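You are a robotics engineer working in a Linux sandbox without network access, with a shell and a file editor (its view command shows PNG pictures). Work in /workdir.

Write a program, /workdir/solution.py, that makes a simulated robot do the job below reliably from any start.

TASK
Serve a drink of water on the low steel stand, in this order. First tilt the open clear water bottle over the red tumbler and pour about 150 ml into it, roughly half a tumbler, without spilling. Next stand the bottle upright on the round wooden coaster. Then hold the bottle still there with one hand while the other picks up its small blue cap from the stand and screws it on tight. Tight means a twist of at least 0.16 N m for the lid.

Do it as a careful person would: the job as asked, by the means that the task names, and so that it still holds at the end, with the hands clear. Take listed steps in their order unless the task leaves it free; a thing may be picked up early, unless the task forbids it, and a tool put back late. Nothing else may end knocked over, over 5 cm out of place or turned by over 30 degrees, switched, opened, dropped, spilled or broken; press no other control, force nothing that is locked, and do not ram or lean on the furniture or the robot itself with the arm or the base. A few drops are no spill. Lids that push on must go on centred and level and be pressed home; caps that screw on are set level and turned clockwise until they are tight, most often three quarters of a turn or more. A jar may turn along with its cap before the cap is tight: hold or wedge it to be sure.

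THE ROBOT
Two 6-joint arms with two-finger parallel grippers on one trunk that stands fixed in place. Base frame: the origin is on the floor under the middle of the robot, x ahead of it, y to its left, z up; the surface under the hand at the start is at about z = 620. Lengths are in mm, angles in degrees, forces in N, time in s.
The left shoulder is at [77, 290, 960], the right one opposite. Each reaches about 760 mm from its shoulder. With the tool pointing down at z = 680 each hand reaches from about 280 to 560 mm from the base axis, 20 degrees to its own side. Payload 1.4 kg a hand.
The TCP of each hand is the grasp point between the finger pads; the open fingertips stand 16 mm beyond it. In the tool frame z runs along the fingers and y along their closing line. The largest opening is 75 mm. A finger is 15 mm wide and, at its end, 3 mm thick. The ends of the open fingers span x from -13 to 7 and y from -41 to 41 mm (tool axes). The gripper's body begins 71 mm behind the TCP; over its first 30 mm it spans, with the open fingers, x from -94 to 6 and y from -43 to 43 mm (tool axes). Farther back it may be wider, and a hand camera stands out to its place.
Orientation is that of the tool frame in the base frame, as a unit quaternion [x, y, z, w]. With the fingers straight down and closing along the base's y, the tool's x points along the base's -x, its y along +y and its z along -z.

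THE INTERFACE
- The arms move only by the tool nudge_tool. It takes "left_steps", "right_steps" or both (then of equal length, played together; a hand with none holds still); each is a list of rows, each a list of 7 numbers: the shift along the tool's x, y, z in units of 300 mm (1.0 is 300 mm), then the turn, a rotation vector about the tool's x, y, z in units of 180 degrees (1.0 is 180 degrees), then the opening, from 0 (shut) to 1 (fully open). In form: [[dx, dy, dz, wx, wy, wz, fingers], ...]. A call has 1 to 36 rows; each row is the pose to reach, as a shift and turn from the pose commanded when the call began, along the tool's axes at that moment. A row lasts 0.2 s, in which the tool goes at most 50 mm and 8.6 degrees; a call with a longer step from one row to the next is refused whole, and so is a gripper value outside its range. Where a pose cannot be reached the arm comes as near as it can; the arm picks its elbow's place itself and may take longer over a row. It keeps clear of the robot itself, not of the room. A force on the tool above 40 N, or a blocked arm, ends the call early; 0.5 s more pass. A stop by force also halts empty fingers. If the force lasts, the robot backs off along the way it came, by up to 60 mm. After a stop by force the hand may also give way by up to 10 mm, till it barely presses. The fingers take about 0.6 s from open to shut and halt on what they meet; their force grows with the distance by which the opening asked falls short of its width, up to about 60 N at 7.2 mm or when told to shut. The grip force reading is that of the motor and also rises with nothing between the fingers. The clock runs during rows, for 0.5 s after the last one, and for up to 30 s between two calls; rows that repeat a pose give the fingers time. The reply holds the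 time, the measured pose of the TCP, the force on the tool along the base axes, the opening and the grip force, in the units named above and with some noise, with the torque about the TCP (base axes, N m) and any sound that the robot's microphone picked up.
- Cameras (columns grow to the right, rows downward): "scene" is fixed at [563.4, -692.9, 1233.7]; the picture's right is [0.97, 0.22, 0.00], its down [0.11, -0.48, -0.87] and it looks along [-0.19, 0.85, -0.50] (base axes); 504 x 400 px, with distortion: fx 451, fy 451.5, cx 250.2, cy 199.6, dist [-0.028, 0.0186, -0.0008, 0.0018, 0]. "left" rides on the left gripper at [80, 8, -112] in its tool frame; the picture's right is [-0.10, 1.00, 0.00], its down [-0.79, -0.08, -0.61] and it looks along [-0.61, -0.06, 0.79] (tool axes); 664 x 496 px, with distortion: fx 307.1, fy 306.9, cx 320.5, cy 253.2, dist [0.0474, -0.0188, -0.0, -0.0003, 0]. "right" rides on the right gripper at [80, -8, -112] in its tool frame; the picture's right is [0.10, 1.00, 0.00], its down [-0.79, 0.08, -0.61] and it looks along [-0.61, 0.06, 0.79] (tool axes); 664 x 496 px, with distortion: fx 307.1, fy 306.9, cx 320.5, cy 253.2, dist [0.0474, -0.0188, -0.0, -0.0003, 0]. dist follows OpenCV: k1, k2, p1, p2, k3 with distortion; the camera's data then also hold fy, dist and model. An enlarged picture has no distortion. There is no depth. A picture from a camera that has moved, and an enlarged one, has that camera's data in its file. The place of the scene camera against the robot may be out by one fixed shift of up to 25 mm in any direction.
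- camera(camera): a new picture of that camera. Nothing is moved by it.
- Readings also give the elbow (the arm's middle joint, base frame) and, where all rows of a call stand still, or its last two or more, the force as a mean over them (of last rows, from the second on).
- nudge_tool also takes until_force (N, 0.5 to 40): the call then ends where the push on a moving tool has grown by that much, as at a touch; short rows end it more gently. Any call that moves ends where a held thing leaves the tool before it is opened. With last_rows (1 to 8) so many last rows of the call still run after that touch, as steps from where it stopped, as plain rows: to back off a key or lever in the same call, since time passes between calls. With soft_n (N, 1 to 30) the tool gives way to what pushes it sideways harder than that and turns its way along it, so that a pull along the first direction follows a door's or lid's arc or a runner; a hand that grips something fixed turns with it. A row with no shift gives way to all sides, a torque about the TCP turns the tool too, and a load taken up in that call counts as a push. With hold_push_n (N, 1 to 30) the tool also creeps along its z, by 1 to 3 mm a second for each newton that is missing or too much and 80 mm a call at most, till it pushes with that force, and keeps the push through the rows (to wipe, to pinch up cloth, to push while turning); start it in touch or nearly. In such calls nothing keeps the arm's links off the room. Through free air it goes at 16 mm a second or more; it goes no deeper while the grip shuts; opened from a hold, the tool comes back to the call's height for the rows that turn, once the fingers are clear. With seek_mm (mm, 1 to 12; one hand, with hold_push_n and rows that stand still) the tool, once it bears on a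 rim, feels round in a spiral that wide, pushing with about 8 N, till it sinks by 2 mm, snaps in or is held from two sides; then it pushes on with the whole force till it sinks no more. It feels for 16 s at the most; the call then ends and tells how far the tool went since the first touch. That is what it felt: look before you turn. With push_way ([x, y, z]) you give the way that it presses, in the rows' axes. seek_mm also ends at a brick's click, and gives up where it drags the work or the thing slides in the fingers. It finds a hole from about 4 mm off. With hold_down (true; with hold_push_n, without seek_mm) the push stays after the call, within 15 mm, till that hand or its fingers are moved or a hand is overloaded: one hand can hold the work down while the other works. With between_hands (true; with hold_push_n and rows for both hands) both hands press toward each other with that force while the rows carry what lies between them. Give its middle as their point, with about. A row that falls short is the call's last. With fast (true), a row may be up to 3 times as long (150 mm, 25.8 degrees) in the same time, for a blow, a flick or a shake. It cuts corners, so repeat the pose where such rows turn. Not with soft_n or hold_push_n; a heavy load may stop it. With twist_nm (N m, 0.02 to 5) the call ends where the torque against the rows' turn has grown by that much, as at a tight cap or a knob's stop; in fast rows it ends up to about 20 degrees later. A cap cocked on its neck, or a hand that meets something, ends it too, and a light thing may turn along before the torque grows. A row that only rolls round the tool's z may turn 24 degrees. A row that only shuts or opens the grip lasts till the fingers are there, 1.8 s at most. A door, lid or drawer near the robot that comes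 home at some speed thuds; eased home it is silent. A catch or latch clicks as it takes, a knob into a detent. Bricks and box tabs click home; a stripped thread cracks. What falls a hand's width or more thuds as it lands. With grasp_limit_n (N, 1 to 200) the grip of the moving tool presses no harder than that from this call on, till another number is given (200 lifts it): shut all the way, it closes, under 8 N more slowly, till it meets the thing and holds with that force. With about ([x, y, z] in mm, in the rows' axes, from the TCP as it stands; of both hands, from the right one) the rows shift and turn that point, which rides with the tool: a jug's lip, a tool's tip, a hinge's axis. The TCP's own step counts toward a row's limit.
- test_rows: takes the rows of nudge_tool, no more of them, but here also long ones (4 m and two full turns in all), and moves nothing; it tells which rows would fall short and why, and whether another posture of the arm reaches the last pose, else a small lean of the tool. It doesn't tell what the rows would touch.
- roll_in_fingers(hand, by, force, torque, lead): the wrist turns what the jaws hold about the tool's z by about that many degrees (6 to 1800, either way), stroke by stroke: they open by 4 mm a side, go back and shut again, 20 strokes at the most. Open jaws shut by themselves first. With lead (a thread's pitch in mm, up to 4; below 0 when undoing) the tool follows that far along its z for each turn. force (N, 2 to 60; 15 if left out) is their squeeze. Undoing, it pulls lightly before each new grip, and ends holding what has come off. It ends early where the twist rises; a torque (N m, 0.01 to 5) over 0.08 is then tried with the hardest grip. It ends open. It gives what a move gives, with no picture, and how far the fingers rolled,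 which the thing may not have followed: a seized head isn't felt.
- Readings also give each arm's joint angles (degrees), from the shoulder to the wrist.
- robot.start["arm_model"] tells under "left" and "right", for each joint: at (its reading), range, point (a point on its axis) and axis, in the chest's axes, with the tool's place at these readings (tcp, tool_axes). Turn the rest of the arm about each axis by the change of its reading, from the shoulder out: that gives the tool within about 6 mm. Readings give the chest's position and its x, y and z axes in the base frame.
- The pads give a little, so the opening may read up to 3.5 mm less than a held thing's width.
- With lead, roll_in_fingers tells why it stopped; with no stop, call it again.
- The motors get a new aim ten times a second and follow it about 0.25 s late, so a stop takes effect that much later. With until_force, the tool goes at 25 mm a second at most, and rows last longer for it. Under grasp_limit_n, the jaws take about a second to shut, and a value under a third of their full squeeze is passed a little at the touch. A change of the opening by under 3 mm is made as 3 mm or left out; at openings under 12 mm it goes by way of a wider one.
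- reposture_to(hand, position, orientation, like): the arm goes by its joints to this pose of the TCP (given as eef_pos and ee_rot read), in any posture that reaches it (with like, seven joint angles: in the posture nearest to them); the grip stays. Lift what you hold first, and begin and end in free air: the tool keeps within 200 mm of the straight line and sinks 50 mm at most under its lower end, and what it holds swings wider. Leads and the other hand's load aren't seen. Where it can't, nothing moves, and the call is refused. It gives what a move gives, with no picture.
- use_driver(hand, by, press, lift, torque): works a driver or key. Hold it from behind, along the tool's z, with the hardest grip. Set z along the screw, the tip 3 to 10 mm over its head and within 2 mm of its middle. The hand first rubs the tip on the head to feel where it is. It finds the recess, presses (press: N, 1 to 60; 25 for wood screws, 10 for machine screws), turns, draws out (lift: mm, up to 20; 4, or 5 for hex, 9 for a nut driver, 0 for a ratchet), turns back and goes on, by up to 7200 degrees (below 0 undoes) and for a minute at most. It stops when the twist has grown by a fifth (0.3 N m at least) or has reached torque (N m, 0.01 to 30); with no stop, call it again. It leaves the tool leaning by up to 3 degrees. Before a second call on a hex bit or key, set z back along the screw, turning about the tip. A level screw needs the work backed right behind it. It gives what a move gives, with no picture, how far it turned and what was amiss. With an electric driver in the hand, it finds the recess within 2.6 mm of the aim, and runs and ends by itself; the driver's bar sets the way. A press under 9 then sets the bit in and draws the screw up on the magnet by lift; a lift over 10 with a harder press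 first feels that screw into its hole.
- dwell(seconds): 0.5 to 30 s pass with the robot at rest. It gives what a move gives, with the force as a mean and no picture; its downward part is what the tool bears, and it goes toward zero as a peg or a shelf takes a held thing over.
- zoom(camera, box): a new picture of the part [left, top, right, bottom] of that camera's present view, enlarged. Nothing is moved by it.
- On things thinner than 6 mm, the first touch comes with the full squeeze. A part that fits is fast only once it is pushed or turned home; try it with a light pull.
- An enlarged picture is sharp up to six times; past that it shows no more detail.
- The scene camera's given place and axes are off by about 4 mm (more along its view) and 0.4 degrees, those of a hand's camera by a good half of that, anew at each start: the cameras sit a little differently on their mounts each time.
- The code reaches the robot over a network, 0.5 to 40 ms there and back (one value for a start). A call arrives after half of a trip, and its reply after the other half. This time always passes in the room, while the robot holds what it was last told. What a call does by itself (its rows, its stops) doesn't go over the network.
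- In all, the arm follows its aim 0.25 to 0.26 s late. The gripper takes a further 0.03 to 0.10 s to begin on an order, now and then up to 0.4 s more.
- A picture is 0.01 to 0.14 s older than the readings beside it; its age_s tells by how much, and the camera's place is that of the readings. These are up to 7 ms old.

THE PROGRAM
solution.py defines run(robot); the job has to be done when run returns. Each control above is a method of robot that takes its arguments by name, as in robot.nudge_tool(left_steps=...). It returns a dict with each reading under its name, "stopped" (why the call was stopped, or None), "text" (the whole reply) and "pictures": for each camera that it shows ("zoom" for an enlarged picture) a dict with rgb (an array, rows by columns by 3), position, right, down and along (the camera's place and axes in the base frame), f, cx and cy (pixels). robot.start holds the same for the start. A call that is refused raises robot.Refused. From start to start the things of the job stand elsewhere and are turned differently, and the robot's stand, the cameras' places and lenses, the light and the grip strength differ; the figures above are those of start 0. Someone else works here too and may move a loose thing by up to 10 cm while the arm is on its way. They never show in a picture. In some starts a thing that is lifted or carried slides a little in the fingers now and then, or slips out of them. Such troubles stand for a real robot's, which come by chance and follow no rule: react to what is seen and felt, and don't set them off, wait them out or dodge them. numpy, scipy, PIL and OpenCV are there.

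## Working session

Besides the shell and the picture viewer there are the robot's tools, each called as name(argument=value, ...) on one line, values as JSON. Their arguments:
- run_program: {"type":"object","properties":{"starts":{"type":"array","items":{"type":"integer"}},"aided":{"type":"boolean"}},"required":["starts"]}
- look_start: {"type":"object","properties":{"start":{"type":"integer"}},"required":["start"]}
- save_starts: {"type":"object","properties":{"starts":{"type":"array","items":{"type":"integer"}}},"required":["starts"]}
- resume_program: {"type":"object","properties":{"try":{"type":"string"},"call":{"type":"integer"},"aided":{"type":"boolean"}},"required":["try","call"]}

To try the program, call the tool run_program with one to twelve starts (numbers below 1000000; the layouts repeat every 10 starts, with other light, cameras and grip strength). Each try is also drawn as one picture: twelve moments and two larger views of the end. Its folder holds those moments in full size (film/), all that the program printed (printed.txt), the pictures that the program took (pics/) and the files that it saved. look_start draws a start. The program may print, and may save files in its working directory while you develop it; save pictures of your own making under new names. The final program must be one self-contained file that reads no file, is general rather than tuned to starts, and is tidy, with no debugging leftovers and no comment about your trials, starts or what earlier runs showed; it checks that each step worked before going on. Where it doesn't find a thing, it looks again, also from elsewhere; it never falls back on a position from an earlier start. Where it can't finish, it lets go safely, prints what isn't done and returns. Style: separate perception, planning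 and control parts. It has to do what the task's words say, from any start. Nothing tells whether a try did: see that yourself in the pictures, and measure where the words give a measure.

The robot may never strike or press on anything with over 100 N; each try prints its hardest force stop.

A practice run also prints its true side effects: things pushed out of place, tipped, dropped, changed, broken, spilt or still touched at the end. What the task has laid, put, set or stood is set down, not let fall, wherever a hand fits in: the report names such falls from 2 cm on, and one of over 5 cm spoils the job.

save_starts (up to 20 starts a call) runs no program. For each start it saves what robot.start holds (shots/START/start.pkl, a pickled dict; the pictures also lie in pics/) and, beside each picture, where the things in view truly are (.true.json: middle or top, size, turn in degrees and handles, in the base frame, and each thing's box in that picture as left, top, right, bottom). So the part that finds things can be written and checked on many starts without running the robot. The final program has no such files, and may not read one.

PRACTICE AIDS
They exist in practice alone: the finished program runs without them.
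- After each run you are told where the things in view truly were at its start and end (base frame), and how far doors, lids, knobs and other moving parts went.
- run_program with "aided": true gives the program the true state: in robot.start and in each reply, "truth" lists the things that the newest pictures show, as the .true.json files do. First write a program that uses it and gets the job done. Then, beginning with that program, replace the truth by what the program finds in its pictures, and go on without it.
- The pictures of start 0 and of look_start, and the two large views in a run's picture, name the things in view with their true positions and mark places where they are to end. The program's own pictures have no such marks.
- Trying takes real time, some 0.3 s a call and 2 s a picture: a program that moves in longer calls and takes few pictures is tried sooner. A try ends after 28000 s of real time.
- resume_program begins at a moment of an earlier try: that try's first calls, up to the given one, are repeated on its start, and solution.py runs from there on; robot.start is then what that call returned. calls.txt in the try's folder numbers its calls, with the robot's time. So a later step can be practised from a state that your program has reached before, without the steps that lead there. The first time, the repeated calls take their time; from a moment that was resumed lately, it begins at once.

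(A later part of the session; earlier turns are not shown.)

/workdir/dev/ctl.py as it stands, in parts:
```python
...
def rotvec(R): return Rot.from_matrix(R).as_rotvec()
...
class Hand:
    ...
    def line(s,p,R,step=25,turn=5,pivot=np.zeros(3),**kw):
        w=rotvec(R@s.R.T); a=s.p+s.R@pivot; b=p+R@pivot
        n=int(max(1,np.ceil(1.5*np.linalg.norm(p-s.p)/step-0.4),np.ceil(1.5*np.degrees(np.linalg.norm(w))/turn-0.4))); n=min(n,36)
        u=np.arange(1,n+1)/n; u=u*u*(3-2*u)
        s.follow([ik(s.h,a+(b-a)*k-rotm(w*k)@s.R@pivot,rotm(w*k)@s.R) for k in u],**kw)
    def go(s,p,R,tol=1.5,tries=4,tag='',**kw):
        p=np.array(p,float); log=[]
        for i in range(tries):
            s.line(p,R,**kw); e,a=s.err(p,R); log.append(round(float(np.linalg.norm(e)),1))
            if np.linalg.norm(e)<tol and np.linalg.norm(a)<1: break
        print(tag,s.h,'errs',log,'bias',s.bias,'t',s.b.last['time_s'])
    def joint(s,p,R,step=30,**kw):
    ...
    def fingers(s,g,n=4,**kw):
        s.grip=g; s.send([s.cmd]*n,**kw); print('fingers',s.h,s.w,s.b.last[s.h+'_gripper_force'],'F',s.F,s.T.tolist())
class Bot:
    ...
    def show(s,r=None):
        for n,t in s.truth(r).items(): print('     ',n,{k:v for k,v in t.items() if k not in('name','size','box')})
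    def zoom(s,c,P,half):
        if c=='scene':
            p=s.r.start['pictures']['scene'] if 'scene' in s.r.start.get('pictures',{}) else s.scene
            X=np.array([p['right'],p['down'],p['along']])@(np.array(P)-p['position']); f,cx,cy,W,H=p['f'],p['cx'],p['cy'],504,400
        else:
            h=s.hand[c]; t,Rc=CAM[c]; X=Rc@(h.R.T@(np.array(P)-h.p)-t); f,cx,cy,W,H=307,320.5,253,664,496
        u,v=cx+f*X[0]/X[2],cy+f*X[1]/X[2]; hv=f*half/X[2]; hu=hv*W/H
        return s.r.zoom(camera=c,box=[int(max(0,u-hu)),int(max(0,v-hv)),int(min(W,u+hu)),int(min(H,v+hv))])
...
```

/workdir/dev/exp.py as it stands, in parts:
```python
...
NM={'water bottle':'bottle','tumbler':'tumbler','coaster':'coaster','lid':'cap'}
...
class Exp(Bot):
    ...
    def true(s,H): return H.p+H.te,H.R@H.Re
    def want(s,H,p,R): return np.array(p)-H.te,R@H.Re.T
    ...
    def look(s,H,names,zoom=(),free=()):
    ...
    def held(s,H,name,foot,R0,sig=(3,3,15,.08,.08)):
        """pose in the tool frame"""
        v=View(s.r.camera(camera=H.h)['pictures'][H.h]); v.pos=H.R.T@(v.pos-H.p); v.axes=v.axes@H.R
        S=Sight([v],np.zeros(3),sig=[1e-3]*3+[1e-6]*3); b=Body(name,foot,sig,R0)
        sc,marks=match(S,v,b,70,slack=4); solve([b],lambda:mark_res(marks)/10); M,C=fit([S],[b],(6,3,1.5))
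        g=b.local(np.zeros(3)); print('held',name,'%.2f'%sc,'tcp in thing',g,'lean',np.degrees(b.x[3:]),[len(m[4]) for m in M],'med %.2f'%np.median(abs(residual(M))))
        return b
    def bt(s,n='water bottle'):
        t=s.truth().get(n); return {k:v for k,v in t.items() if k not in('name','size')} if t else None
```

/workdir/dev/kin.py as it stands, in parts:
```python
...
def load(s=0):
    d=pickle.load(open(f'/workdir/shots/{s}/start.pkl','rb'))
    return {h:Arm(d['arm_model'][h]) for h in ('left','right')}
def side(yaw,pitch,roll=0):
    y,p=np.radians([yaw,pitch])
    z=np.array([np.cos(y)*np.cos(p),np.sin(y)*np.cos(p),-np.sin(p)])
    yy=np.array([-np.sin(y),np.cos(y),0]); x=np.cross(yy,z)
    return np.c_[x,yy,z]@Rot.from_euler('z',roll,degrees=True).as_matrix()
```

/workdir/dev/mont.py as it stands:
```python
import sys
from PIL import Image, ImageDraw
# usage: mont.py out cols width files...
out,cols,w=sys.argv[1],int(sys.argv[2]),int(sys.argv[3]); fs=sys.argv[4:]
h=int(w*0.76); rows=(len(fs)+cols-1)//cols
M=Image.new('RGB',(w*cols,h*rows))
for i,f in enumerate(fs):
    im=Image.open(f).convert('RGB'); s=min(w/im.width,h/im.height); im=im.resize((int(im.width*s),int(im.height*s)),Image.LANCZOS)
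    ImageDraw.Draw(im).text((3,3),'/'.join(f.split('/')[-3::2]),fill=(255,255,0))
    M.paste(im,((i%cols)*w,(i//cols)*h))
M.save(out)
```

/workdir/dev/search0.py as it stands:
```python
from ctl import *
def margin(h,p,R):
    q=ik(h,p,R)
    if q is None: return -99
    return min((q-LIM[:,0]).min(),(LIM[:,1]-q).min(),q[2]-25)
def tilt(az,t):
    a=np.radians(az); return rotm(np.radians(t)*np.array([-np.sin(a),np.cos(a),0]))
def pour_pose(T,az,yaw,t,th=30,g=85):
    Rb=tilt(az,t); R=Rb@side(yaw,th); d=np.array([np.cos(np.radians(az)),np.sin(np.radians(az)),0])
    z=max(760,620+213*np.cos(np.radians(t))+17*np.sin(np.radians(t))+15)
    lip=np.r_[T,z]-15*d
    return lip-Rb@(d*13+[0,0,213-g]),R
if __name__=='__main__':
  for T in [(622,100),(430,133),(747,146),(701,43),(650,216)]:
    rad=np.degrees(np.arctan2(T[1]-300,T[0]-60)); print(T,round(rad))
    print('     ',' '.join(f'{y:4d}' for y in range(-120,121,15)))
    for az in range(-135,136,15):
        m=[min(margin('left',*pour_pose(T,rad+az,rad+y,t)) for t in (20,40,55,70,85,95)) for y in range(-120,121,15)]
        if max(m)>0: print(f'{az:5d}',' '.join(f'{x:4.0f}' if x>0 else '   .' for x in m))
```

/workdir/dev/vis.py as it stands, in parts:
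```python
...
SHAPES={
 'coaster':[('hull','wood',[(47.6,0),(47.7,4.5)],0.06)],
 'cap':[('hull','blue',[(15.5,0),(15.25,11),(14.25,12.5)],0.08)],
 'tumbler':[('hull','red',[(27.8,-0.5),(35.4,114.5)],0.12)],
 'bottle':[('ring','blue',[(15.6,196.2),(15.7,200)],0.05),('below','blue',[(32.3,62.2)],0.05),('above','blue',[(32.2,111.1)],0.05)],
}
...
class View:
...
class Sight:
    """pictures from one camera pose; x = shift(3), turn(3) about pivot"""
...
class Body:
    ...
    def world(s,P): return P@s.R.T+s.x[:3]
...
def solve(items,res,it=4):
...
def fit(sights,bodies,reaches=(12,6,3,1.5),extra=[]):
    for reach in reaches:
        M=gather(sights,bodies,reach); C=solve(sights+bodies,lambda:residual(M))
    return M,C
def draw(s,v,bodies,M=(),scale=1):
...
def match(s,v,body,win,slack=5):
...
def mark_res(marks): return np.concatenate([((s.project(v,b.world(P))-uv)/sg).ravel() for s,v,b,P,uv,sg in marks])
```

View /tmp/m.png

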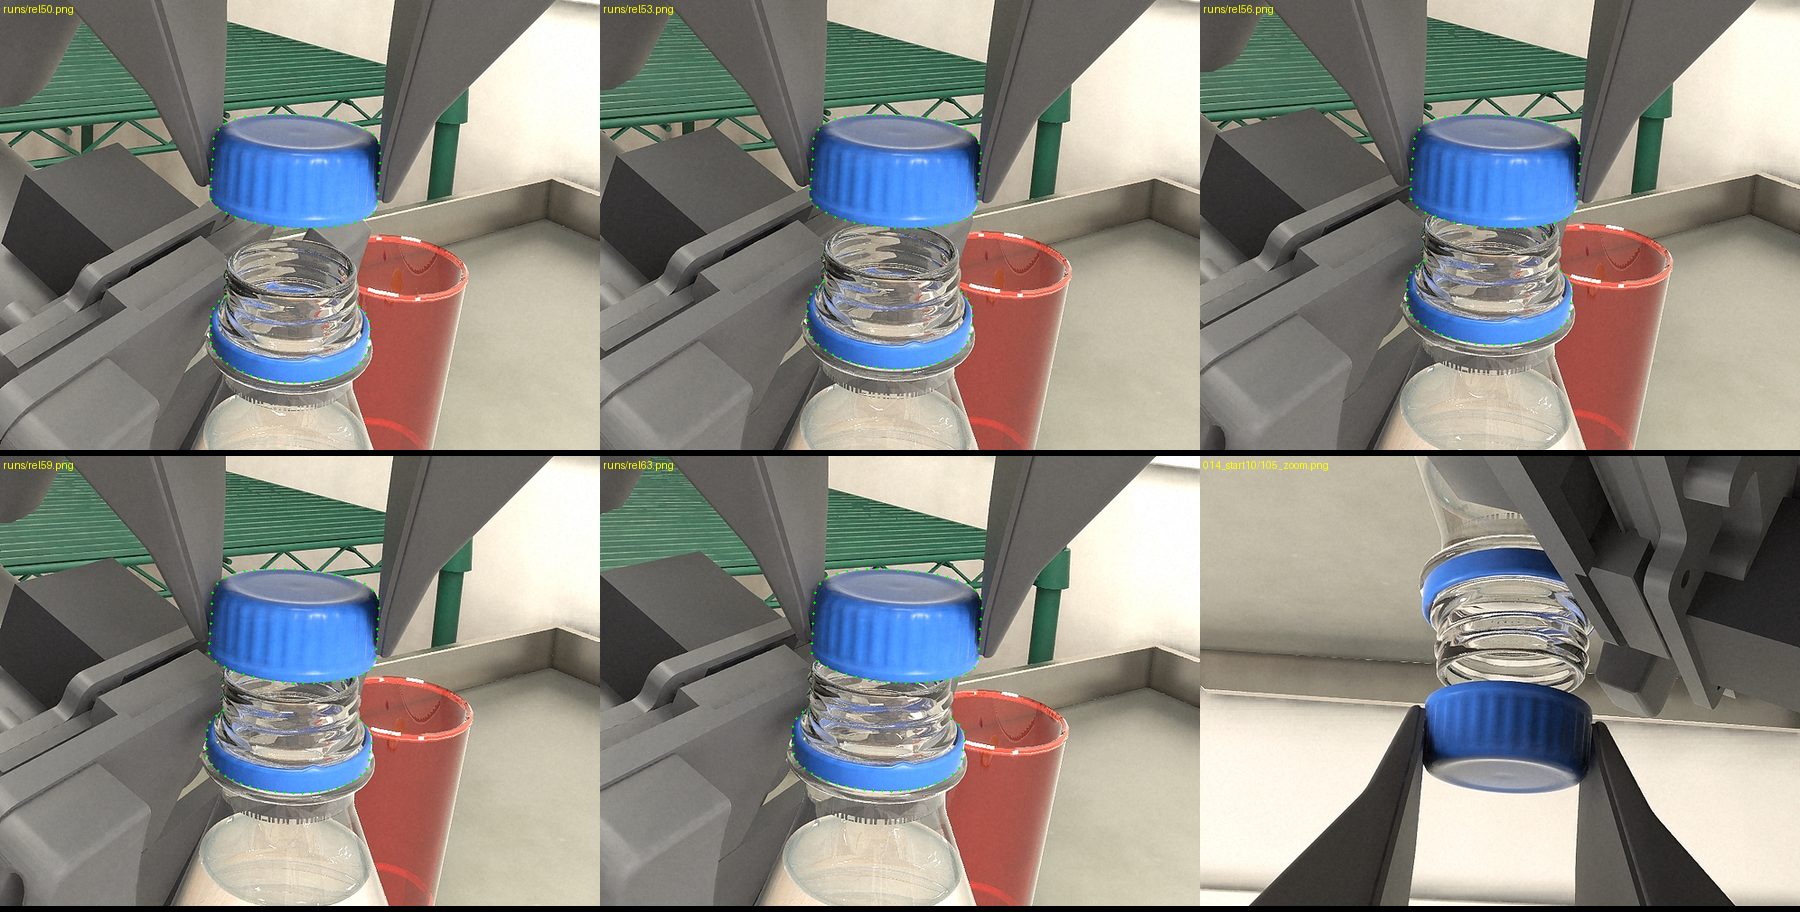

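```bash
cd /workdir; python3 - <<'E'
import sys; sys.path.insert(0,'dev')
from search0 import *
for P in [(407,92),(440,-56),(393,237),(383,-23),(489,311),(681,161),(557,-75),(606,47),(490,110)]:
    rad=np.degrees(np.arctan2(P[1]-300,P[0]-60)); print(P,round(rad))
    for th,g in ((10,115),(15,110),(20,100),(25,95)):
        print('   ',th,' '.join(f"{margin('left',np.r_[P,620+g],side(rad+y,th)):4.0f}" for y in range(-90,91,15)))
E
```

```text
(407, 92) -31
    10  -38   -9   10    6  -13  -23  -27  -23  -13    6   10   -9  -38
    15  -27    4   15   19   -2  -14  -18  -14   -2   19   15    4  -27
    20  -18   13   20   30    7   -5   -9   -5    7   30   20   13  -18
    25  -10   19   25   35   17    5    1    5   17   35   25   19  -10
(440, -56) -43
    10  -99    8   14   25   11    4    1    4   11   25   14    8  -99
    15  -99   13   18   32   21   12   10   12   21   32   18   13  -99
    20  -99   18   23   35   30   21   18   21   30   35   23   18  -99
    25  -99   23   27   38   39   30   27   30   39   38   27   23  -99
(393, 237) -11
    10  -41  -22    8   -2  -29  -43  -48  -43  -29   -2    8  -22  -41
    15  -32   -8   13   12  -18  -33  -39  -33  -18   12   13   -8  -32
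    20  -23    2   19   23   -7  -24  -29  -24   -7   23   19    2  -23
    25  -15   10   24   29    4  -12  -18  -12    4   29   24   10  -15
(383, -23) -45
    10  -99    2   12   15   -2  -10  -13  -10   -2   15   12    2  -99
    15  -99   13   17   27    8   -1   -4   -1    8   27   17   13  -99
    20  -14   18   21   33   18    7    4    7   18   33   21   18  -14
    25   -6   23   26   37   27   17   14   17   27   37   26   23   -6
(489, 311) 1
    10  -99   -4   11   10   -7  -17  -20  -17   -7   10   11   -4  -99
    15  -25    8   16   23    3   -8  -11   -8    3   23   16    8  -25
    20  -16   16   21   32   12    1   -2    1   12   32   21   16  -16
    25   -8   21   26   36   22   11    7   11   22   36   26   21   -8
(681, 161) -13
    10  -99  -99   13   32   36   29   26   29   36   32   13  -99  -99
    15  -99  -99    6   35   43   37   34   37   43   35    6  -99  -99
    20  -99  -99  -99   35   43   45   42   45   43   35  -99  -99  -99
    25  -99  -99  -99   31   44   46   47   46   44   31  -99  -99  -99
(557, -75) -37
    10  -99  -99   17   32   33   25   23   25   33   32   17  -99  -99
    15  -99  -99   19   34   42   34   31   34   42   34   19  -99  -99
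    20  -99  -99   12   37   45   42   39   42   45   37   12  -99  -99
    25  -99  -99    3   39   46   48   48   48   46   39    3  -99  -99
(606, 47) -25
    10  -99  -99   16   32   28   21   19   21   28   32   16  -99  -99
    15  -99  -99   20   34   37   29   27   29   37   34   20  -99  -99
    20  -99  -99   24   37   46   37   35   37   46   37   24  -99  -99
    25  -99  -99   24   40   49   46   43   46   49   40   24  -99  -99
(490, 110) -24
    10  -99    4   13   17    1   -7  -10   -7    1   17   13    4  -99
    15  -99   13   17   29   11    2   -1    2   11   29   17   13  -99
    20  -99   18   22   33   20   10    7   10   20   33   22   18  -99
    25   -6   23   27   37   30   20   16   20   30   37   27   23   -6
```

```bash
cd /workdir; cat > solution.py <<'E'
import sys; sys.path.insert(0,'/workdir/dev')
from exp import *
def run(robot):
    b=Exp(robot); L,Rt=b.L,b.Rt; B=b.pos['bottle']; C=b.pos['coaster']; K=b.pos['cap']; N=list(NM.values())
    yaw=np.degrees(np.arctan2(B[1]-300,B[0]-60))-45; th=16
    R=side(yaw,th); G=B+[0,0,105]-side(yaw,0)[:,2]*3
    L.joint(G-R[:,2]*75+[0,0,60],side(yaw,35),tries=1); b.look(L,N,N)
    L.go(*b.want(L,G-R[:,2]*55,side(yaw,25))); b.look(L,N,['bottle'])
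    L.go(*b.want(L,G-R[:,2]*25,R)); b.look(L,N)
    L.go(*b.want(L,G,R),tries=2)
    p,Rr=b.true(L); foot,R0=Rr.T@(B-p),Rr.T@side(yaw,90)@ry(np.pi)
    L.fingers(0,n=6,grasp_limit_n=60); hb=b.held(L,'bottle',foot,R0)
    p0,R1=L.p.copy(),L.R.copy(); L.com=hb.world(np.array([0,0,88.]))
    for k in (2.5,5):
        L.load=k; L.line(p0+[0,0,1],R1,learn=False)
    L.go(p0+[0,0,20],R1,step=8,tries=1); print(b.bt())
    L.go(p0+[0,0,50],R1,step=15,tries=1); print(b.bt()); hb=b.held(L,'bottle',foot,R0)
    def pose(ft,spin):
        Rh=side(spin,90)@ry(np.pi)@hb.R.T; return b.want(L,ft-Rh@hb.x[:3],Rh)
    L.go(*pose(C+[0,0,50],-80),step=20,tries=1); print(b.bt()); b.look(L,['coaster','cap'])
    L.go(*pose(C+[0,0,15],-80),step=10); print(b.bt())
    L.line(*pose(C+[0,0,5],-80),step=4); print(b.bt())
    p0,R1=L.p.copy(),L.R.copy()
    for k in (2.5,0):
        L.load=k; L.line(p0,R1,learn=False); print(b.bt(),L.F,L.cmd-L.q)
    L.fingers(1); print(b.bt()); L.fingers(0,n=6); print(b.bt())
    b.pos['bottle']=np.r_[b.bt()['centre'][:2],624.5]
    yaw=np.degrees(np.arctan2(K[1]+300,K[0]-60)); th=50; R=side(yaw,th); f=side(yaw,0)[:,2]
    Rt.joint(K+[0,0,110]-f*60,side(yaw,70),tries=1); b.look(Rt,N,['cap'])
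    Rt.fingers(0.7)
    Rt.go(*b.want(Rt,K+[0,0,45]-f*3,R)); b.look(Rt,N,['cap'])
    Rt.go(*b.want(Rt,K+[0,0,27]-f*3,R)); 
    for z in (20,15,12):
        Rt.line(*b.want(Rt,K+[0,0,z]-f*3,R),learn=False); print(z,b.true(Rt)[0]-K,Rt.F,Rt.cmd-Rt.q)
    Rt.fingers(0,n=6,grasp_limit_n=30)
    Rt.go(*b.want(Rt,K+[0,0,250]-f*6,R),tries=1)
    Bp=b.pos['bottle']; yaw=50; R=side(yaw,th); f=side(yaw,0)[:,2]
    Rt.go(*b.want(Rt,Bp+[0,0,245]-f*6,R)); b.show(); robot.camera(camera='right')
    pickle.dump({h:{k:v for k,v in H.__dict__.items() if k!='b'} for h,H in b.hand.items()},open('/workdir/dev/state.pkl','wb'))
E
```

```text
(no output)
```

run_program(starts=[10], aided=true)

```text
start 10: the program crashed; ended at 22 s after 27 calls; force stops 0; side effects: water bottle is still touched; picture: runs/015_start10/film.png
truly, at the start (base frame, mm): water bottle middle [407.0, 92.0, 726.0], turned -17.0 degrees; tumbler middle [622.0, 100.0, 678.0], turned -149.0 degrees; coaster middle [440.0, -56.0, 622.0], turned -19.0 degrees; lid middle [500.0, -220.0, 626.0], turned 0.0 degrees
truly, at the end (base frame, mm): water bottle middle [438.0, -54.0, 774.0], turned -22.0 degrees; tumbler middle [622.0, 100.0, 678.0], turned -149.0 degrees; coaster middle [440.0, -56.0, 622.0], turned -19.0 degrees; lid middle [500.0, -220.0, 626.0], turned 0.0 degrees
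 left errs [0.2] bias [-0.1  0.   0.3 -0.7 -0.3  0.3] t 5.9
look left [73.3 42.9  0.1 44.1] te [-0.8  5.2  1.1] re [ 1.2 -1.3 -0.7] med 0.23
 left errs [3.2, 2.5, 0.8] bias [ 0.1  0.   0.1 -0.5 -0.2  0.3] t 9.3
look left [65.7 50.4 56.7 45. ] te [ 0.3  7.2 -0.8] re [ 1.6 -1.1 -1.2] med 0.73
 left errs [1.2] bias [-0.  -0.   0.1 -0.5 -0.3  0.2] t 10.8
look left [59.4 31.2 58.7  0. ] te [ 0.4 10.2 -2.7] re [ 1.9 -0.8 -0.7] med 0.34
 left errs [1.5, 0.9] bias [ 0.  -0.1  0.1 -0.1  0.2  0.2] t 12.7
fingers left 60.2 59.3 F [-0.8  1.   0.6] [-0.01, -0.02, -0.03]
held bottle 0.49 tcp in thing [ -2.3  -0.4 105.7] lean [0.  0.5] [19, 17] med 0.22
 left errs [2.4] bias [ 0.2 -0.3  0.   0.6 -0.2  0.1] t 17.6
{'centre': [407.0, 92.0, 745.0], 'yaw': -17.0, 'tilt': 0, 'foot_top_z': [638.0, 852.0]}
 left errs [0.5] bias [ 0.1 -0.3 -0.   0.7 -0.3  0.1] t 18.8
{'centre': [406.0, 91.0, 775.0], 'yaw': -17.0, 'tilt': 0, 'foot_top_z': [669.0, 882.0]}
held bottle 0.51 tcp in thing [ -2.5  -0.2 106. ] lean [0.1 0.4] [17, 17] med 0.22
 left errs [2.9] bias [ 0.   0.  -0.1  0.4 -0.2 -0. ] t 21.6
{'centre': [438.0, -54.0, 774.0], 'yaw': -22.0, 'tilt': 1, 'foot_top_z': [667.0, 881.0]}
Traceback (most recent call last):
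  File "solution.py", line 20, in run
    L.go(*pose(C+[0,0,50],-80),step=20,tries=1); print(b.bt()); b.look(L,['coaster','cap'])
                                                                ~~~~~~^^^^^^^^^^^^^^^^^^^^^
  File "/workdir/dev/exp.py", line 24, in look
    solve([S]+B,lambda:mark_res(marks)/10); solve([S]+B,lambda:mark_res(marks))
    ~~~~~^^^^^^^^^^^^^^^^^^^^^^^^^^^^^^^^^
  File "/workdir/dev/vis.py", line 76, in solve
    r=f(); cols=[]
  File "/workdir/dev/vis.py", line 75, in f
    def f(): return res()
                    ~~~^^
  File "/workdir/dev/exp.py", line 24, in <lambda>
    solve([S]+B,lambda:mark_res(marks)/10); solve([S]+B,lambda:mark_res(marks))
                       ~~~~~~~~^^^^^^^
  File "/workdir/dev/vis.py", line 140, in mark_res
    def mark_res(marks): return np.concatenate([((s.project(v,b.world(P))-uv)/sg).ravel() for s,v,b,P,uv,sg in marks])
                                ~~~~~~~~~~~~~~^^^^^^^^^^^^^^^^^^^^^^^^^^^^^^^^^^^^^^^^^^^^^^^^^^^^^^^^^^^^^^^^^^^^^^^^
ValueError: need at least one array to concatenate
```

```bash
cd /workdir; sed -i "s/; b.look(L,\['coaster','cap'\])//" solution.py; grep -c "b.look(L" solution.py
```

```text
3
```

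run_program(starts=[10], aided=true)

```text
start 10: the program ran to its end; ended at 49 s after 49 calls; force stops 0; side effects: water bottle is still touched; water bottle/cap is still touched; picture: runs/016_start10/film.png
truly, at the start (base frame, mm): water bottle middle [407.0, 92.0, 726.0], turned -17.0 degrees; tumbler middle [622.0, 100.0, 678.0], turned -149.0 degrees; coaster middle [440.0, -56.0, 622.0], turned -19.0 degrees; lid middle [500.0, -220.0, 626.0], turned 0.0 degrees
truly, at the end (base frame, mm): water bottle middle [442.0, -55.0, 732.0], turned -27.0 degrees; tumbler middle [622.0, 100.0, 678.0], turned -149.0 degrees; coaster middle [440.0, -56.0, 622.0], turned -19.0 degrees; lid middle [438.0, -57.0, 858.0], turned 39.0 degrees
], 'yaw': -17.0, 'tilt': 0, 'foot_top_z': [638.0, 852.0]}
 left errs [1.2] bias [-0.  -0.3  0.2  0.5 -0.   0.2] t 17.0
{'centre': [406.0, 91.0, 776.0], 'yaw': -17.0, 'tilt': 0, 'foot_top_z': [669.0, 882.0]}
held bottle 0.52 tcp in thing [ -2.9   0.3 105.5] lean [-0.   0.4] [19, 18] med 0.21
 left errs [2.0] bias [ 0.1 -0.1 -0.1  0.3 -0.   0.1] t 19.8
{'centre': [439.0, -51.0, 772.0], 'yaw': -21.0, 'tilt': 1, 'foot_top_z': [664.0, 879.0]}
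 left errs [2.3, 1.1] bias [ 0.1 -0.  -0.1 -0.  -0.2 -0. ] t 22.0
{'centre': [439.0, -51.0, 737.0], 'yaw': -26.0, 'tilt': 1, 'foot_top_z': [630.0, 844.0]}
{'centre': [442.0, -54.0, 732.0], 'yaw': -27.0, 'tilt': 1, 'foot_top_z': [625.0, 839.0]}
{'centre': [442.0, -54.0, 732.0], 'yaw': -27.0, 'tilt': 0, 'foot_top_z': [625.0, 839.0]} [-2.4  3.   1.8] [ 0.2 -0.8 -0.7 -2.5 -0.8 -0.2]
{'centre': [442.0, -54.0, 732.0], 'yaw': -27.0, 'tilt': 0, 'foot_top_z': [625.0, 839.0]} [ 0.1  1.4 -1.4] [ 0.1 -0.6 -0.2 -0.3 -0.1 -0.1]
fingers left 74.8 0.0 F [-1.5  1.2 -0.1] [0.02, -0.01, 0.02]
{'centre': [442.0, -55.0, 731.0], 'yaw': -27.0, 'tilt': 0, 'foot_top_z': [625.0, 838.0]}
fingers left 59.8 59.4 F [ 0.6  0.2 -0. ] [-0.15, -0.02, -0.07]
{'centre': [442.0, -55.0, 732.0], 'yaw': -27.0, 'tilt': 0, 'foot_top_z': [625.0, 838.0]}
 right errs [2.2] bias [-0.  -0.2  0.2 -0.3  0.  -0.1] t 32.5
look right [ 48.7  46.8  71.9 100. ] te [ 2.9 -0.4 -1.2] re [-1.  -0.9 -1.1] med 0.28
fingers right 53.0 0.2 F [ 3.2  0.9 -2.5] [-0.02, 0.05, -0.01]
 right errs [1.5, 0.6] bias [-0.   0.   0.1 -0.7 -0.  -0.1] t 36.8
look right [ 4.  85.1 18.8 80.8] te [ 1.7 -2.2  2.5] re [-0.4 -0.9 -0.5] med 0.22
 right errs [1.5, 0.3] bias [-0.   0.1 -0.2 -0.2 -0.1  0. ] t 38.5
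20 [-4.5 -1.1 18.9] [-1.8 -1.1  2.7] [ 0.3  0.7 -0.7 -0.2  0.2  0.2]
15 [-3.  -0.6 16. ] [-3.5 -1.2  4.1] [ 0.2  1.  -0.6 -0.5  0.1  0.1]
12 [-3.1 -0.5 15.8] [-5.2 -1.6  7. ] [ 0.2  1.6 -0.9 -0.8 -0.  -0.1]
fingers right 30.7 28.9 F [-2.8 -1.   6.2] [-0.02, 0.15, -0.03]
 right errs [2.4] bias [-0.  -0.1 -0.4  0.1  0.1  0. ] t 46.5
 right errs [0.5] bias [-0.  -0.  -0.4  0.1 -0.1 -0.1] t 49.5
      water bottle {'centre': [442.0, -55.0, 732.0], 'yaw': -27.0, 'tilt': 0, 'foot_top_z': [625.0, 838.0]}
      tumbler {'centre': [622.0, 100.0, 678.0], 'yaw': -149.0, 'tilt': 0, 'foot_top_z': [620.0, 735.0]}
      coaster {'centre': [440.0, -56.0, 622.0], 'yaw': -19.0, 'tilt': 0, 'foot_top_z': [620.0, 625.0]}
      lid {'centre': [438.0, -57.0, 858.0], 'yaw': 39.0, 'tilt': 1, 'foot_top_z': [851.0, 865.0]}
```

```bash
cd /workdir; cat > dev/capx.py <<'E'
from exp import *
SHAPES['neck']=[SHAPES['bottle'][0]]
class CapX(Exp):
    def restore(b):
        for h,d in pickle.load(open('/workdir/dev/state.pkl','rb')).items(): b.hand[h].__dict__.update(d)
        b.Bp=np.r_[b.bt()['centre'][:2],624.5]
    def lid(b):
        t=b.bt('lid'); return t['centre'],t['yaw'],t['tilt'],t['foot_top_z']
    def rel(b):
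        Rt=b.Rt
        v=View(b.zoom('right',Rt.p+[0,0,-20],42)['pictures']['zoom'])
        S=Sight([v],Rt.p,np.r_[Rt.te,rotvec(Rt.R@Rt.Re@Rt.R.T)],sig=[1e-3]*3+[1e-6]*3); p,R=b.true(Rt)
        cap=Body('cap',p+R[:,2]*5-[0,0,12],sig=(5,5,5,.05,.05)); nk=Body('neck',b.Bp,sig=(8,8,8,.01,.01))
        for o in (cap,nk):
            sc,marks=match(S,v,o,90); solve([o],lambda:mark_res(marks)/10); M,C=fit([S],[o],(3,1.5,.7))
        top=nk.world(np.array([0,0,213.])); print('  rel',np.degrees(cap.x[3:]),'d',cap.x[:3]-top,b.lid(),b.bt()['centre'],b.bt()['yaw'])
        cv2.imwrite(f'rel{int(b.last["time_s"]):03d}.png',draw(S,v,[cap,nk])[::-1,::-1,::-1])
        return cap.x[:3]-top,Rt.R.T@(cap.x[:3]-Rt.te-Rt.p)
E
cat > solution.py <<'E'
import sys; sys.path.insert(0,'/workdir/dev')
from capx import *
def run(robot):
    b=CapX(robot); L,Rt=b.L,b.Rt; b.restore()
    R=Rt.R.copy()
    for h in (8,3):
        d,piv=b.rel(); Rt.go(Rt.p-d+[0,0,h],R,tol=.7)
    d,piv=b.rel(); p0=Rt.p-d; Rt.com=piv
    for h in (1,0,-1):
        Rt.line(p0+[0,0,h],R,learn=False); print(h,Rt.p-p0,Rt.F,Rt.cmd-Rt.q,b.lid())
    for f in (1,2,3,4):
        Rt.load=-f; Rt.line(p0+[0,0,-1],R,learn=False); print(f,Rt.p-p0,Rt.F,Rt.cmd-Rt.q,b.lid())
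    b.rel()
    def yawed(a,z):
        Rn=rz(np.radians(a))@R; return p0+R@piv-Rn@piv+[0,0,z],Rn
    for a in (-5,-10,-15,-20,-30,-40,-50):
        Rt.line(*yawed(a,(Rt.p-p0)[2]-.5),pivot=piv,learn=False); print(a,Rt.p+Rt.R@piv-p0-R@piv,Rt.T.tolist(),Rt.cmd-Rt.q,b.lid())
    b.rel(); print(b.last['text'])
E
```

```text
(no output)
```

resume_program(try="016_start10", call=49, aided=true)

```text
start 10: the program ran to its end; ended at 68 s after 27 calls; force stops 0; side effects: water bottle is still touched; water bottle/cap is still touched; picture: runs/017_start10/film.png
truly, at the start (base frame, mm): water bottle middle [407.0, 92.0, 726.0], turned -17.0 degrees; tumbler middle [622.0, 100.0, 678.0], turned -149.0 degrees; coaster middle [440.0, -56.0, 622.0], turned -19.0 degrees; lid middle [500.0, -220.0, 626.0], turned 0.0 degrees
truly, at the end (base frame, mm): water bottle middle [442.0, -55.0, 732.0], turned -27.0 degrees; tumbler middle [622.0, 100.0, 678.0], turned -149.0 degrees; coaster middle [440.0, -57.0, 622.0], turned -19.0 degrees; lid middle [452.0, -56.0, 845.0], turned -11.0 degrees
4 -3.4  0.2] [-0.1  0.7 -0.4  0.  -0.2 -0.2] ([445.0, -51.0, 844.0], 39.0, 1, [838.0, 851.0])
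-1 [0.4 1.4 0.8] [ 0.  -1.   2.4] [-0.   0.8  0.  -0.1 -0.1 -0.3] ([447.0, -51.0, 845.0], 39.0, 1, [838.0, 851.0])
1 [0.5 0.5 0. ] [1.  0.6 3.2] [-0.2  1.   0.4  0.9 -0.4 -0.2] ([447.0, -51.0, 844.0], 39.0, 1, [838.0, 851.0])
2 [ 0.6  0.1 -0.3] [-4.  -0.8  2.8] [-0.   1.3  0.5  1.5 -0.  -0.1] ([447.0, -51.0, 844.0], 39.0, 1, [838.0, 851.0])
3 [-0.   1.2 -0.4] [-3.1 -1.6  2.9] [ 0.   1.6  0.3  2.3  0.3 -0. ] ([447.0, -51.0, 844.0], 39.0, 1, [838.0, 851.0])
4 [ 0.6  0.2 -0.5] [-1.8 -0.4  5.2] [-0.1  1.9  0.5  2.9  0.3  0.2] ([447.0, -51.0, 844.0], 39.0, 1, [838.0, 851.0])
  rel [-0.4  1. ] d [ 1.6 -0.1  0.7] ([447.0, -51.0, 844.0], 39.0, 1, [838.0, 851.0]) [442.0, -55.0, 731.0] -27.0
-5 [0.5 1.9 0.1] [0.06, 0.03, 0.09] [0.1 0.8 0.9 3.  0.4 0.3] ([447.0, -51.0, 844.0], 34.0, 0, [838.0, 851.0])
-10 [0.3 1.9 0.3] [-0.02, 0.04, 0.06] [0.1 0.7 1.  3.1 0.3 0.4] ([447.0, -52.0, 844.0], 30.0, 1, [838.0, 851.0])
-15 [0.5 1.7 0.4] [0.06, -0.07, 0.07] [0.1 0.7 0.9 3.5 0.2 0.6] ([448.0, -52.0, 844.0], 25.0, 0, [838.0, 851.0])
-20 [0.4 1.4 0.2] [0.03, -0.06, 0.08] [0.3 1.  0.4 3.4 0.3 0.4] ([448.0, -53.0, 845.0], 20.0, 1, [838.0, 851.0])
-30 [1.6 1.9 0.1] [0.0, -0.08, 0.03] [ 0.2  1.8  0.5  3.5 -0.1  0.5] ([449.0, -53.0, 845.0], 10.0, 1, [838.0, 851.0])
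-40 [3.2 1.7 0.6] [0.0, -0.07, 0.02] [ 0.2  1.6  0.8  3.3 -1.   0.4] ([451.0, -54.0, 845.0], -1.0, 1, [838.0, 851.0])
-50 [4.6 1.3 0.9] [0.01, -0.05, 0.06] [ 0.3  1.5  0.9  3.2 -1.2  0.5] ([452.0, -56.0, 845.0], -11.0, 1, [838.0, 851.0])
  rel [-0.2  0.1] d [ 8.2 -0.8 -0.5] ([452.0, -56.0, 845.0], -11.0, 1, [838.0, 851.0]) [442.0, -55.0, 732.0] -27.0
time_s: 68.0
left_eef_pos: [441.2, -66.7, 739.1]
left_ee_rot: [0.513, 0.613, -0.374, 0.471]
left_ft_force: [-0.6, -0.6, 0.1]
left_torque: [-0.11, -0.06, 0.0]
left_grip_width: 59.7
left_gripper_force: 58.9
left_joint angles: [32.4, 60.8, 0.0, 110.5, -58.8, 46.3, -17.5]
left_elbow: [270.9, 166.0, 1089.0]
right_eef_pos: [447.9, -53.8, 853.3]
right_ee_rot: [0.009, 0.94, -0.002, 0.341]
right_ft_force: [-1.2, -3.0, 3.7]
right_torque: [0.01, -0.05, 0.06]
right_grip_width: 30.7
right_gripper_force: 28.7
right_joint angles: [38.1, 27.1, 0.0, 106.0, 14.0, 113.8, 32.1]
right_elbow: [169.8, -213.1, 1194.9]
right joints allow a turn about the tool's z of: [80.0, -30.0]
chest position: [-0.0, 0.0, 959.9]
chest axes: [[1.0, 0.0, 0.0], [0.0, 1.0, 0.0], [0.0, 0.0, 1.0]]
head pan, tilt: [-17.0, 68.8]
```

```bash
cd /workdir; D=$(ls -d runs/* | tail -1); head -24 $D/printed.txt | cut -c1-200; python3 dev/mont.py /tmp/m.png 3 600 $D/rel*.png
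```

```text
  rel [-0.5  0.7] d [-6.5 -4.7 14. ] ([438.0, -57.0, 858.0], 39.0, 1, [851.0, 865.0]) [442.0, -55.0, 732.0] -27.0
 right errs [0.9, 1.6, 1.7, 1.7] bias [ 0.1 -0.1 -0.2 -0.1 -0.1 -0.1] t 52.6
  rel [-0.4  1.2] d [-2.2  0.1  6.6] ([442.0, -52.0, 851.0], 39.0, 1, [844.0, 858.0]) [442.0, -55.0, 732.0] -27.0
 right errs [4.7, 1.3, 1.6, 0.3] bias [ 0.1  0.  -0.1 -0.  -0.1  0.1] t 55.6
  rel [-0.2  1. ] d [-0.5 -0.1  3.9] ([445.0, -51.0, 847.0], 40.0, 1, [841.0, 854.0]) [442.0, -55.0, 732.0] -27.0
1 [-0.3  1.   1.7] [-3.1 -1.3  0.4] [ 0.1  0.8 -0.2 -0.  -0.1  0.1] ([446.0, -52.0, 846.0], 39.0, 1, [839.0, 852.0])
0 [-0.1  0.2  0.5] [-6.4 -3.4  0.2] [-0.1  0.7 -0.4  0.  -0.2 -0.2] ([445.0, -51.0, 844.0], 39.0, 1, [838.0, 851.0])
-1 [0.4 1.4 0.8] [ 0.  -1.   2.4] [-0.   0.8  0.  -0.1 -0.1 -0.3] ([447.0, -51.0, 845.0], 39.0, 1, [838.0, 851.0])
1 [0.5 0.5 0. ] [1.  0.6 3.2] [-0.2  1.   0.4  0.9 -0.4 -0.2] ([447.0, -51.0, 844.0], 39.0, 1, [838.0, 851.0])
2 [ 0.6  0.1 -0.3] [-4.  -0.8  2.8] [-0.   1.3  0.5  1.5 -0.  -0.1] ([447.0, -51.0, 844.0], 39.0, 1, [838.0, 851.0])
3 [-0.   1.2 -0.4] [-3.1 -1.6  2.9] [ 0.   1.6  0.3  2.3  0.3 -0. ] ([447.0, -51.0, 844.0], 39.0, 1, [838.0, 851.0])
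4 [ 0.6  0.2 -0.5] [-1.8 -0.4  5.2] [-0.1  1.9  0.5  2.9  0.3  0.2] ([447.0, -51.0, 844.0], 39.0, 1, [838.0, 851.0])
  rel [-0.4  1. ] d [ 1.6 -0.1  0.7] ([447.0, -51.0, 844.0], 39.0, 1, [838.0, 851.0]) [442.0, -55.0, 731.0] -27.0
-5 [0.5 1.9 0.1] [0.06, 0.03, 0.09] [0.1 0.8 0.9 3.  0.4 0.3] ([447.0, -51.0, 844.0], 34.0, 0, [838.0, 851.0])
-10 [0.3 1.9 0.3] [-0.02, 0.04, 0.06] [0.1 0.7 1.  3.1 0.3 0.4] ([447.0, -52.0, 844.0], 30.0, 1, [838.0, 851.0])
-15 [0.5 1.7 0.4] [0.06, -0.07, 0.07] [0.1 0.7 0.9 3.5 0.2 0.6] ([448.0, -52.0, 844.0], 25.0, 0, [838.0, 851.0])
-20 [0.4 1.4 0.2] [0.03, -0.06, 0.08] [0.3 1.  0.4 3.4 0.3 0.4] ([448.0, -53.0, 845.0], 20.0, 1, [838.0, 851.0])
-30 [1.6 1.9 0.1] [0.0, -0.08, 0.03] [ 0.2  1.8  0.5  3.5 -0.1  0.5] ([449.0, -53.0, 845.0], 10.0, 1, [838.0, 851.0])
-40 [3.2 1.7 0.6] [0.0, -0.07, 0.02] [ 0.2  1.6  0.8  3.3 -1.   0.4] ([451.0, -54.0, 845.0], -1.0, 1, [838.0, 851.0])
-50 [4.6 1.3 0.9] [0.01, -0.05, 0.06] [ 0.3  1.5  0.9  3.2 -1.2  0.5] ([452.0, -56.0, 845.0], -11.0, 1, [838.0, 851.0])
  rel [-0.2  0.1] d [ 8.2 -0.8 -0.5] ([452.0, -56.0, 845.0], -11.0, 1, [838.0, 851.0]) [442.0, -55.0, 732.0] -27.0
time_s: 68.0
left_eef_pos: [441.2, -66.7, 739.1]
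left_ee_rot: [0.513, 0.613, -0.374, 0.471]
```

View /tmp/m.png

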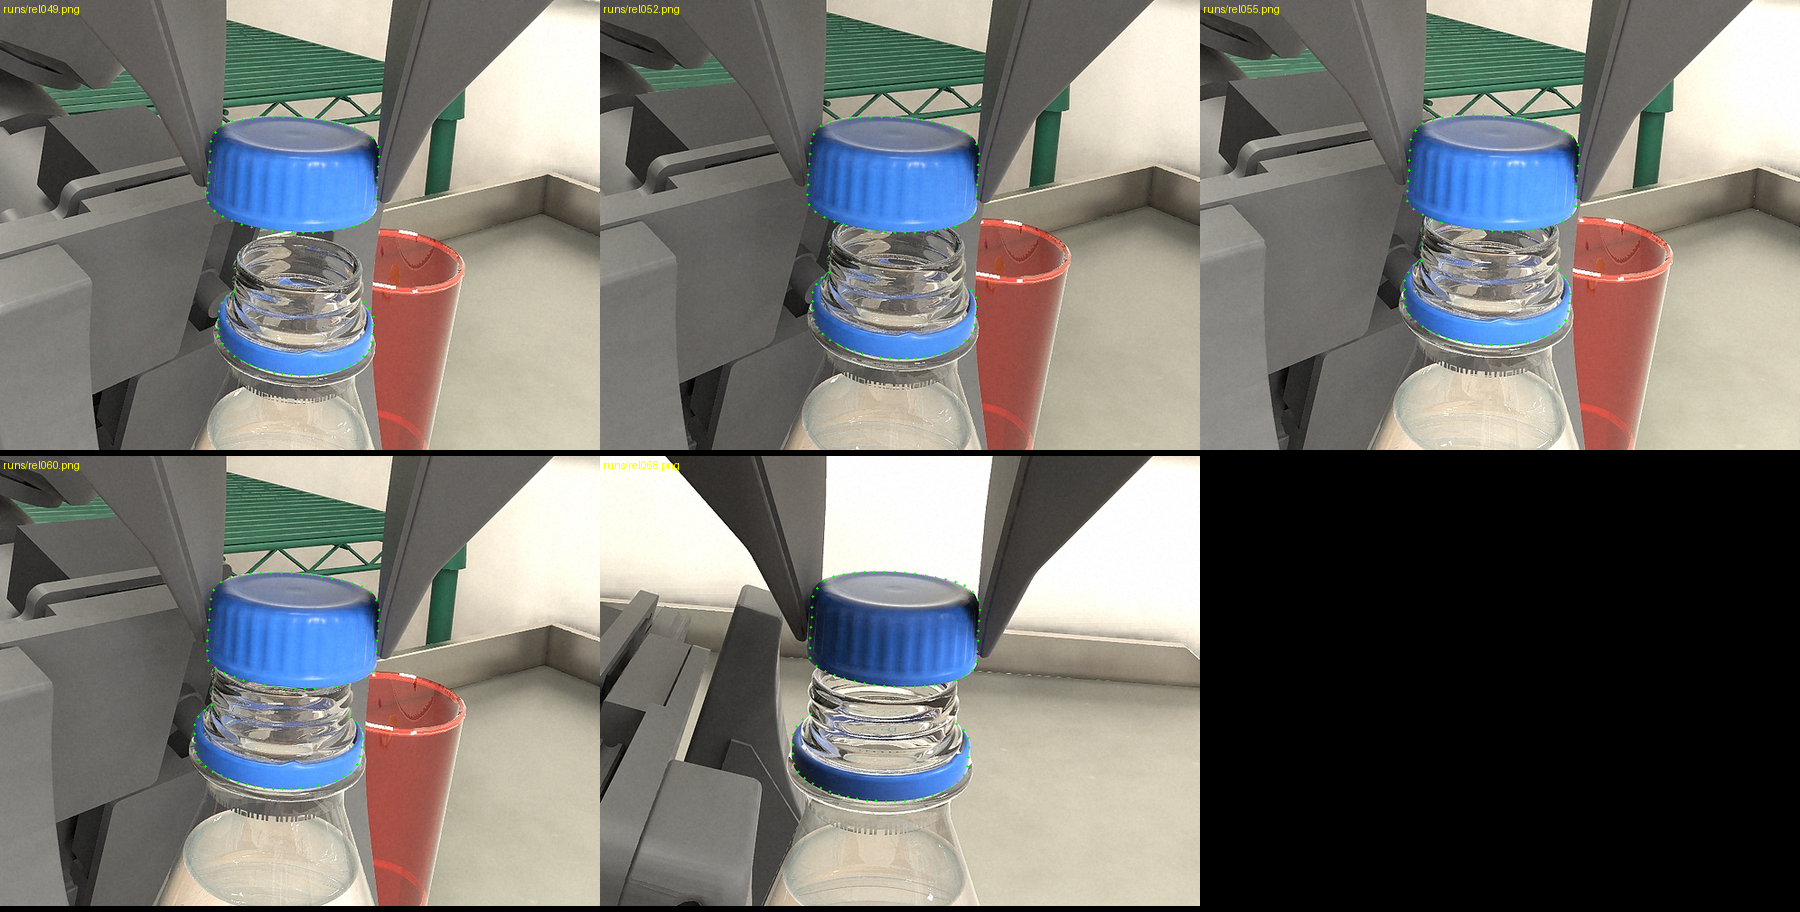

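```bash
cd /workdir; cat shots/0/pics/000_scene.true.json | head -c 900; ls runs/017_start10/pics | tail -12; python3 - <<'E'
from PIL import Image
import numpy as np,glob
fs=sorted(glob.glob('runs/017_start10/pics/*zoom.png'))[-5:]
a=Image.open(fs[2]).convert('RGB').rotate(180).crop((200,110,460,440)).resize((910,1155),Image.BICUBIC)
b=Image.open('runs/017_start10/rel055.png').convert('RGB').crop((200,110,460,440)).resize((910,1155),Image.BICUBIC)
Image.fromarray(np.hstack([a,b])).save('/tmp/m.png')
E
```

```text
{"time_s": 0.0, "things": [{"name": "water bottle", "centre": [407.0, 92.0, 726.0], "size": [64.0, 64.0, 213.0], "yaw": -17.0, "tilt": 0, "foot_top_z": [620.0, 833.0], "box": [244, 170, 276, 269]}, {"name": "tumbler", "centre": [622.0, 100.0, 678.0], "size": [70.0, 72.0, 115.0], "yaw": -149.0, "tilt": 0, "foot_top_z": [620.0, 735.0], "box": [347, 216, 387, 280]}, {"name": "coaster", "centre": [440.0, -56.0, 622.0], "size": [96.0, 96.0, 5.0], "yaw": -19.0, "tilt": 0, "foot_top_z": [620.0, 625.0], "box": [235, 290, 286, 328]}, {"name": "lid", "centre": [500.0, -220.0, 626.0], "size": [32.0, 32.0, 13.0], "yaw": 0.0, "tilt": 0, "foot_top_z": [620.0, 633.0], "box": [267, 373, 287, 395]}]}058_right.json
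058_right.png
059_zoom.json
059_zoom.png
065_zoom.json
065_zoom.png
070_zoom.json
070_zoom.png
079_zoom.json
079_zoom.png
089_zoom.json
089_zoom.png
```

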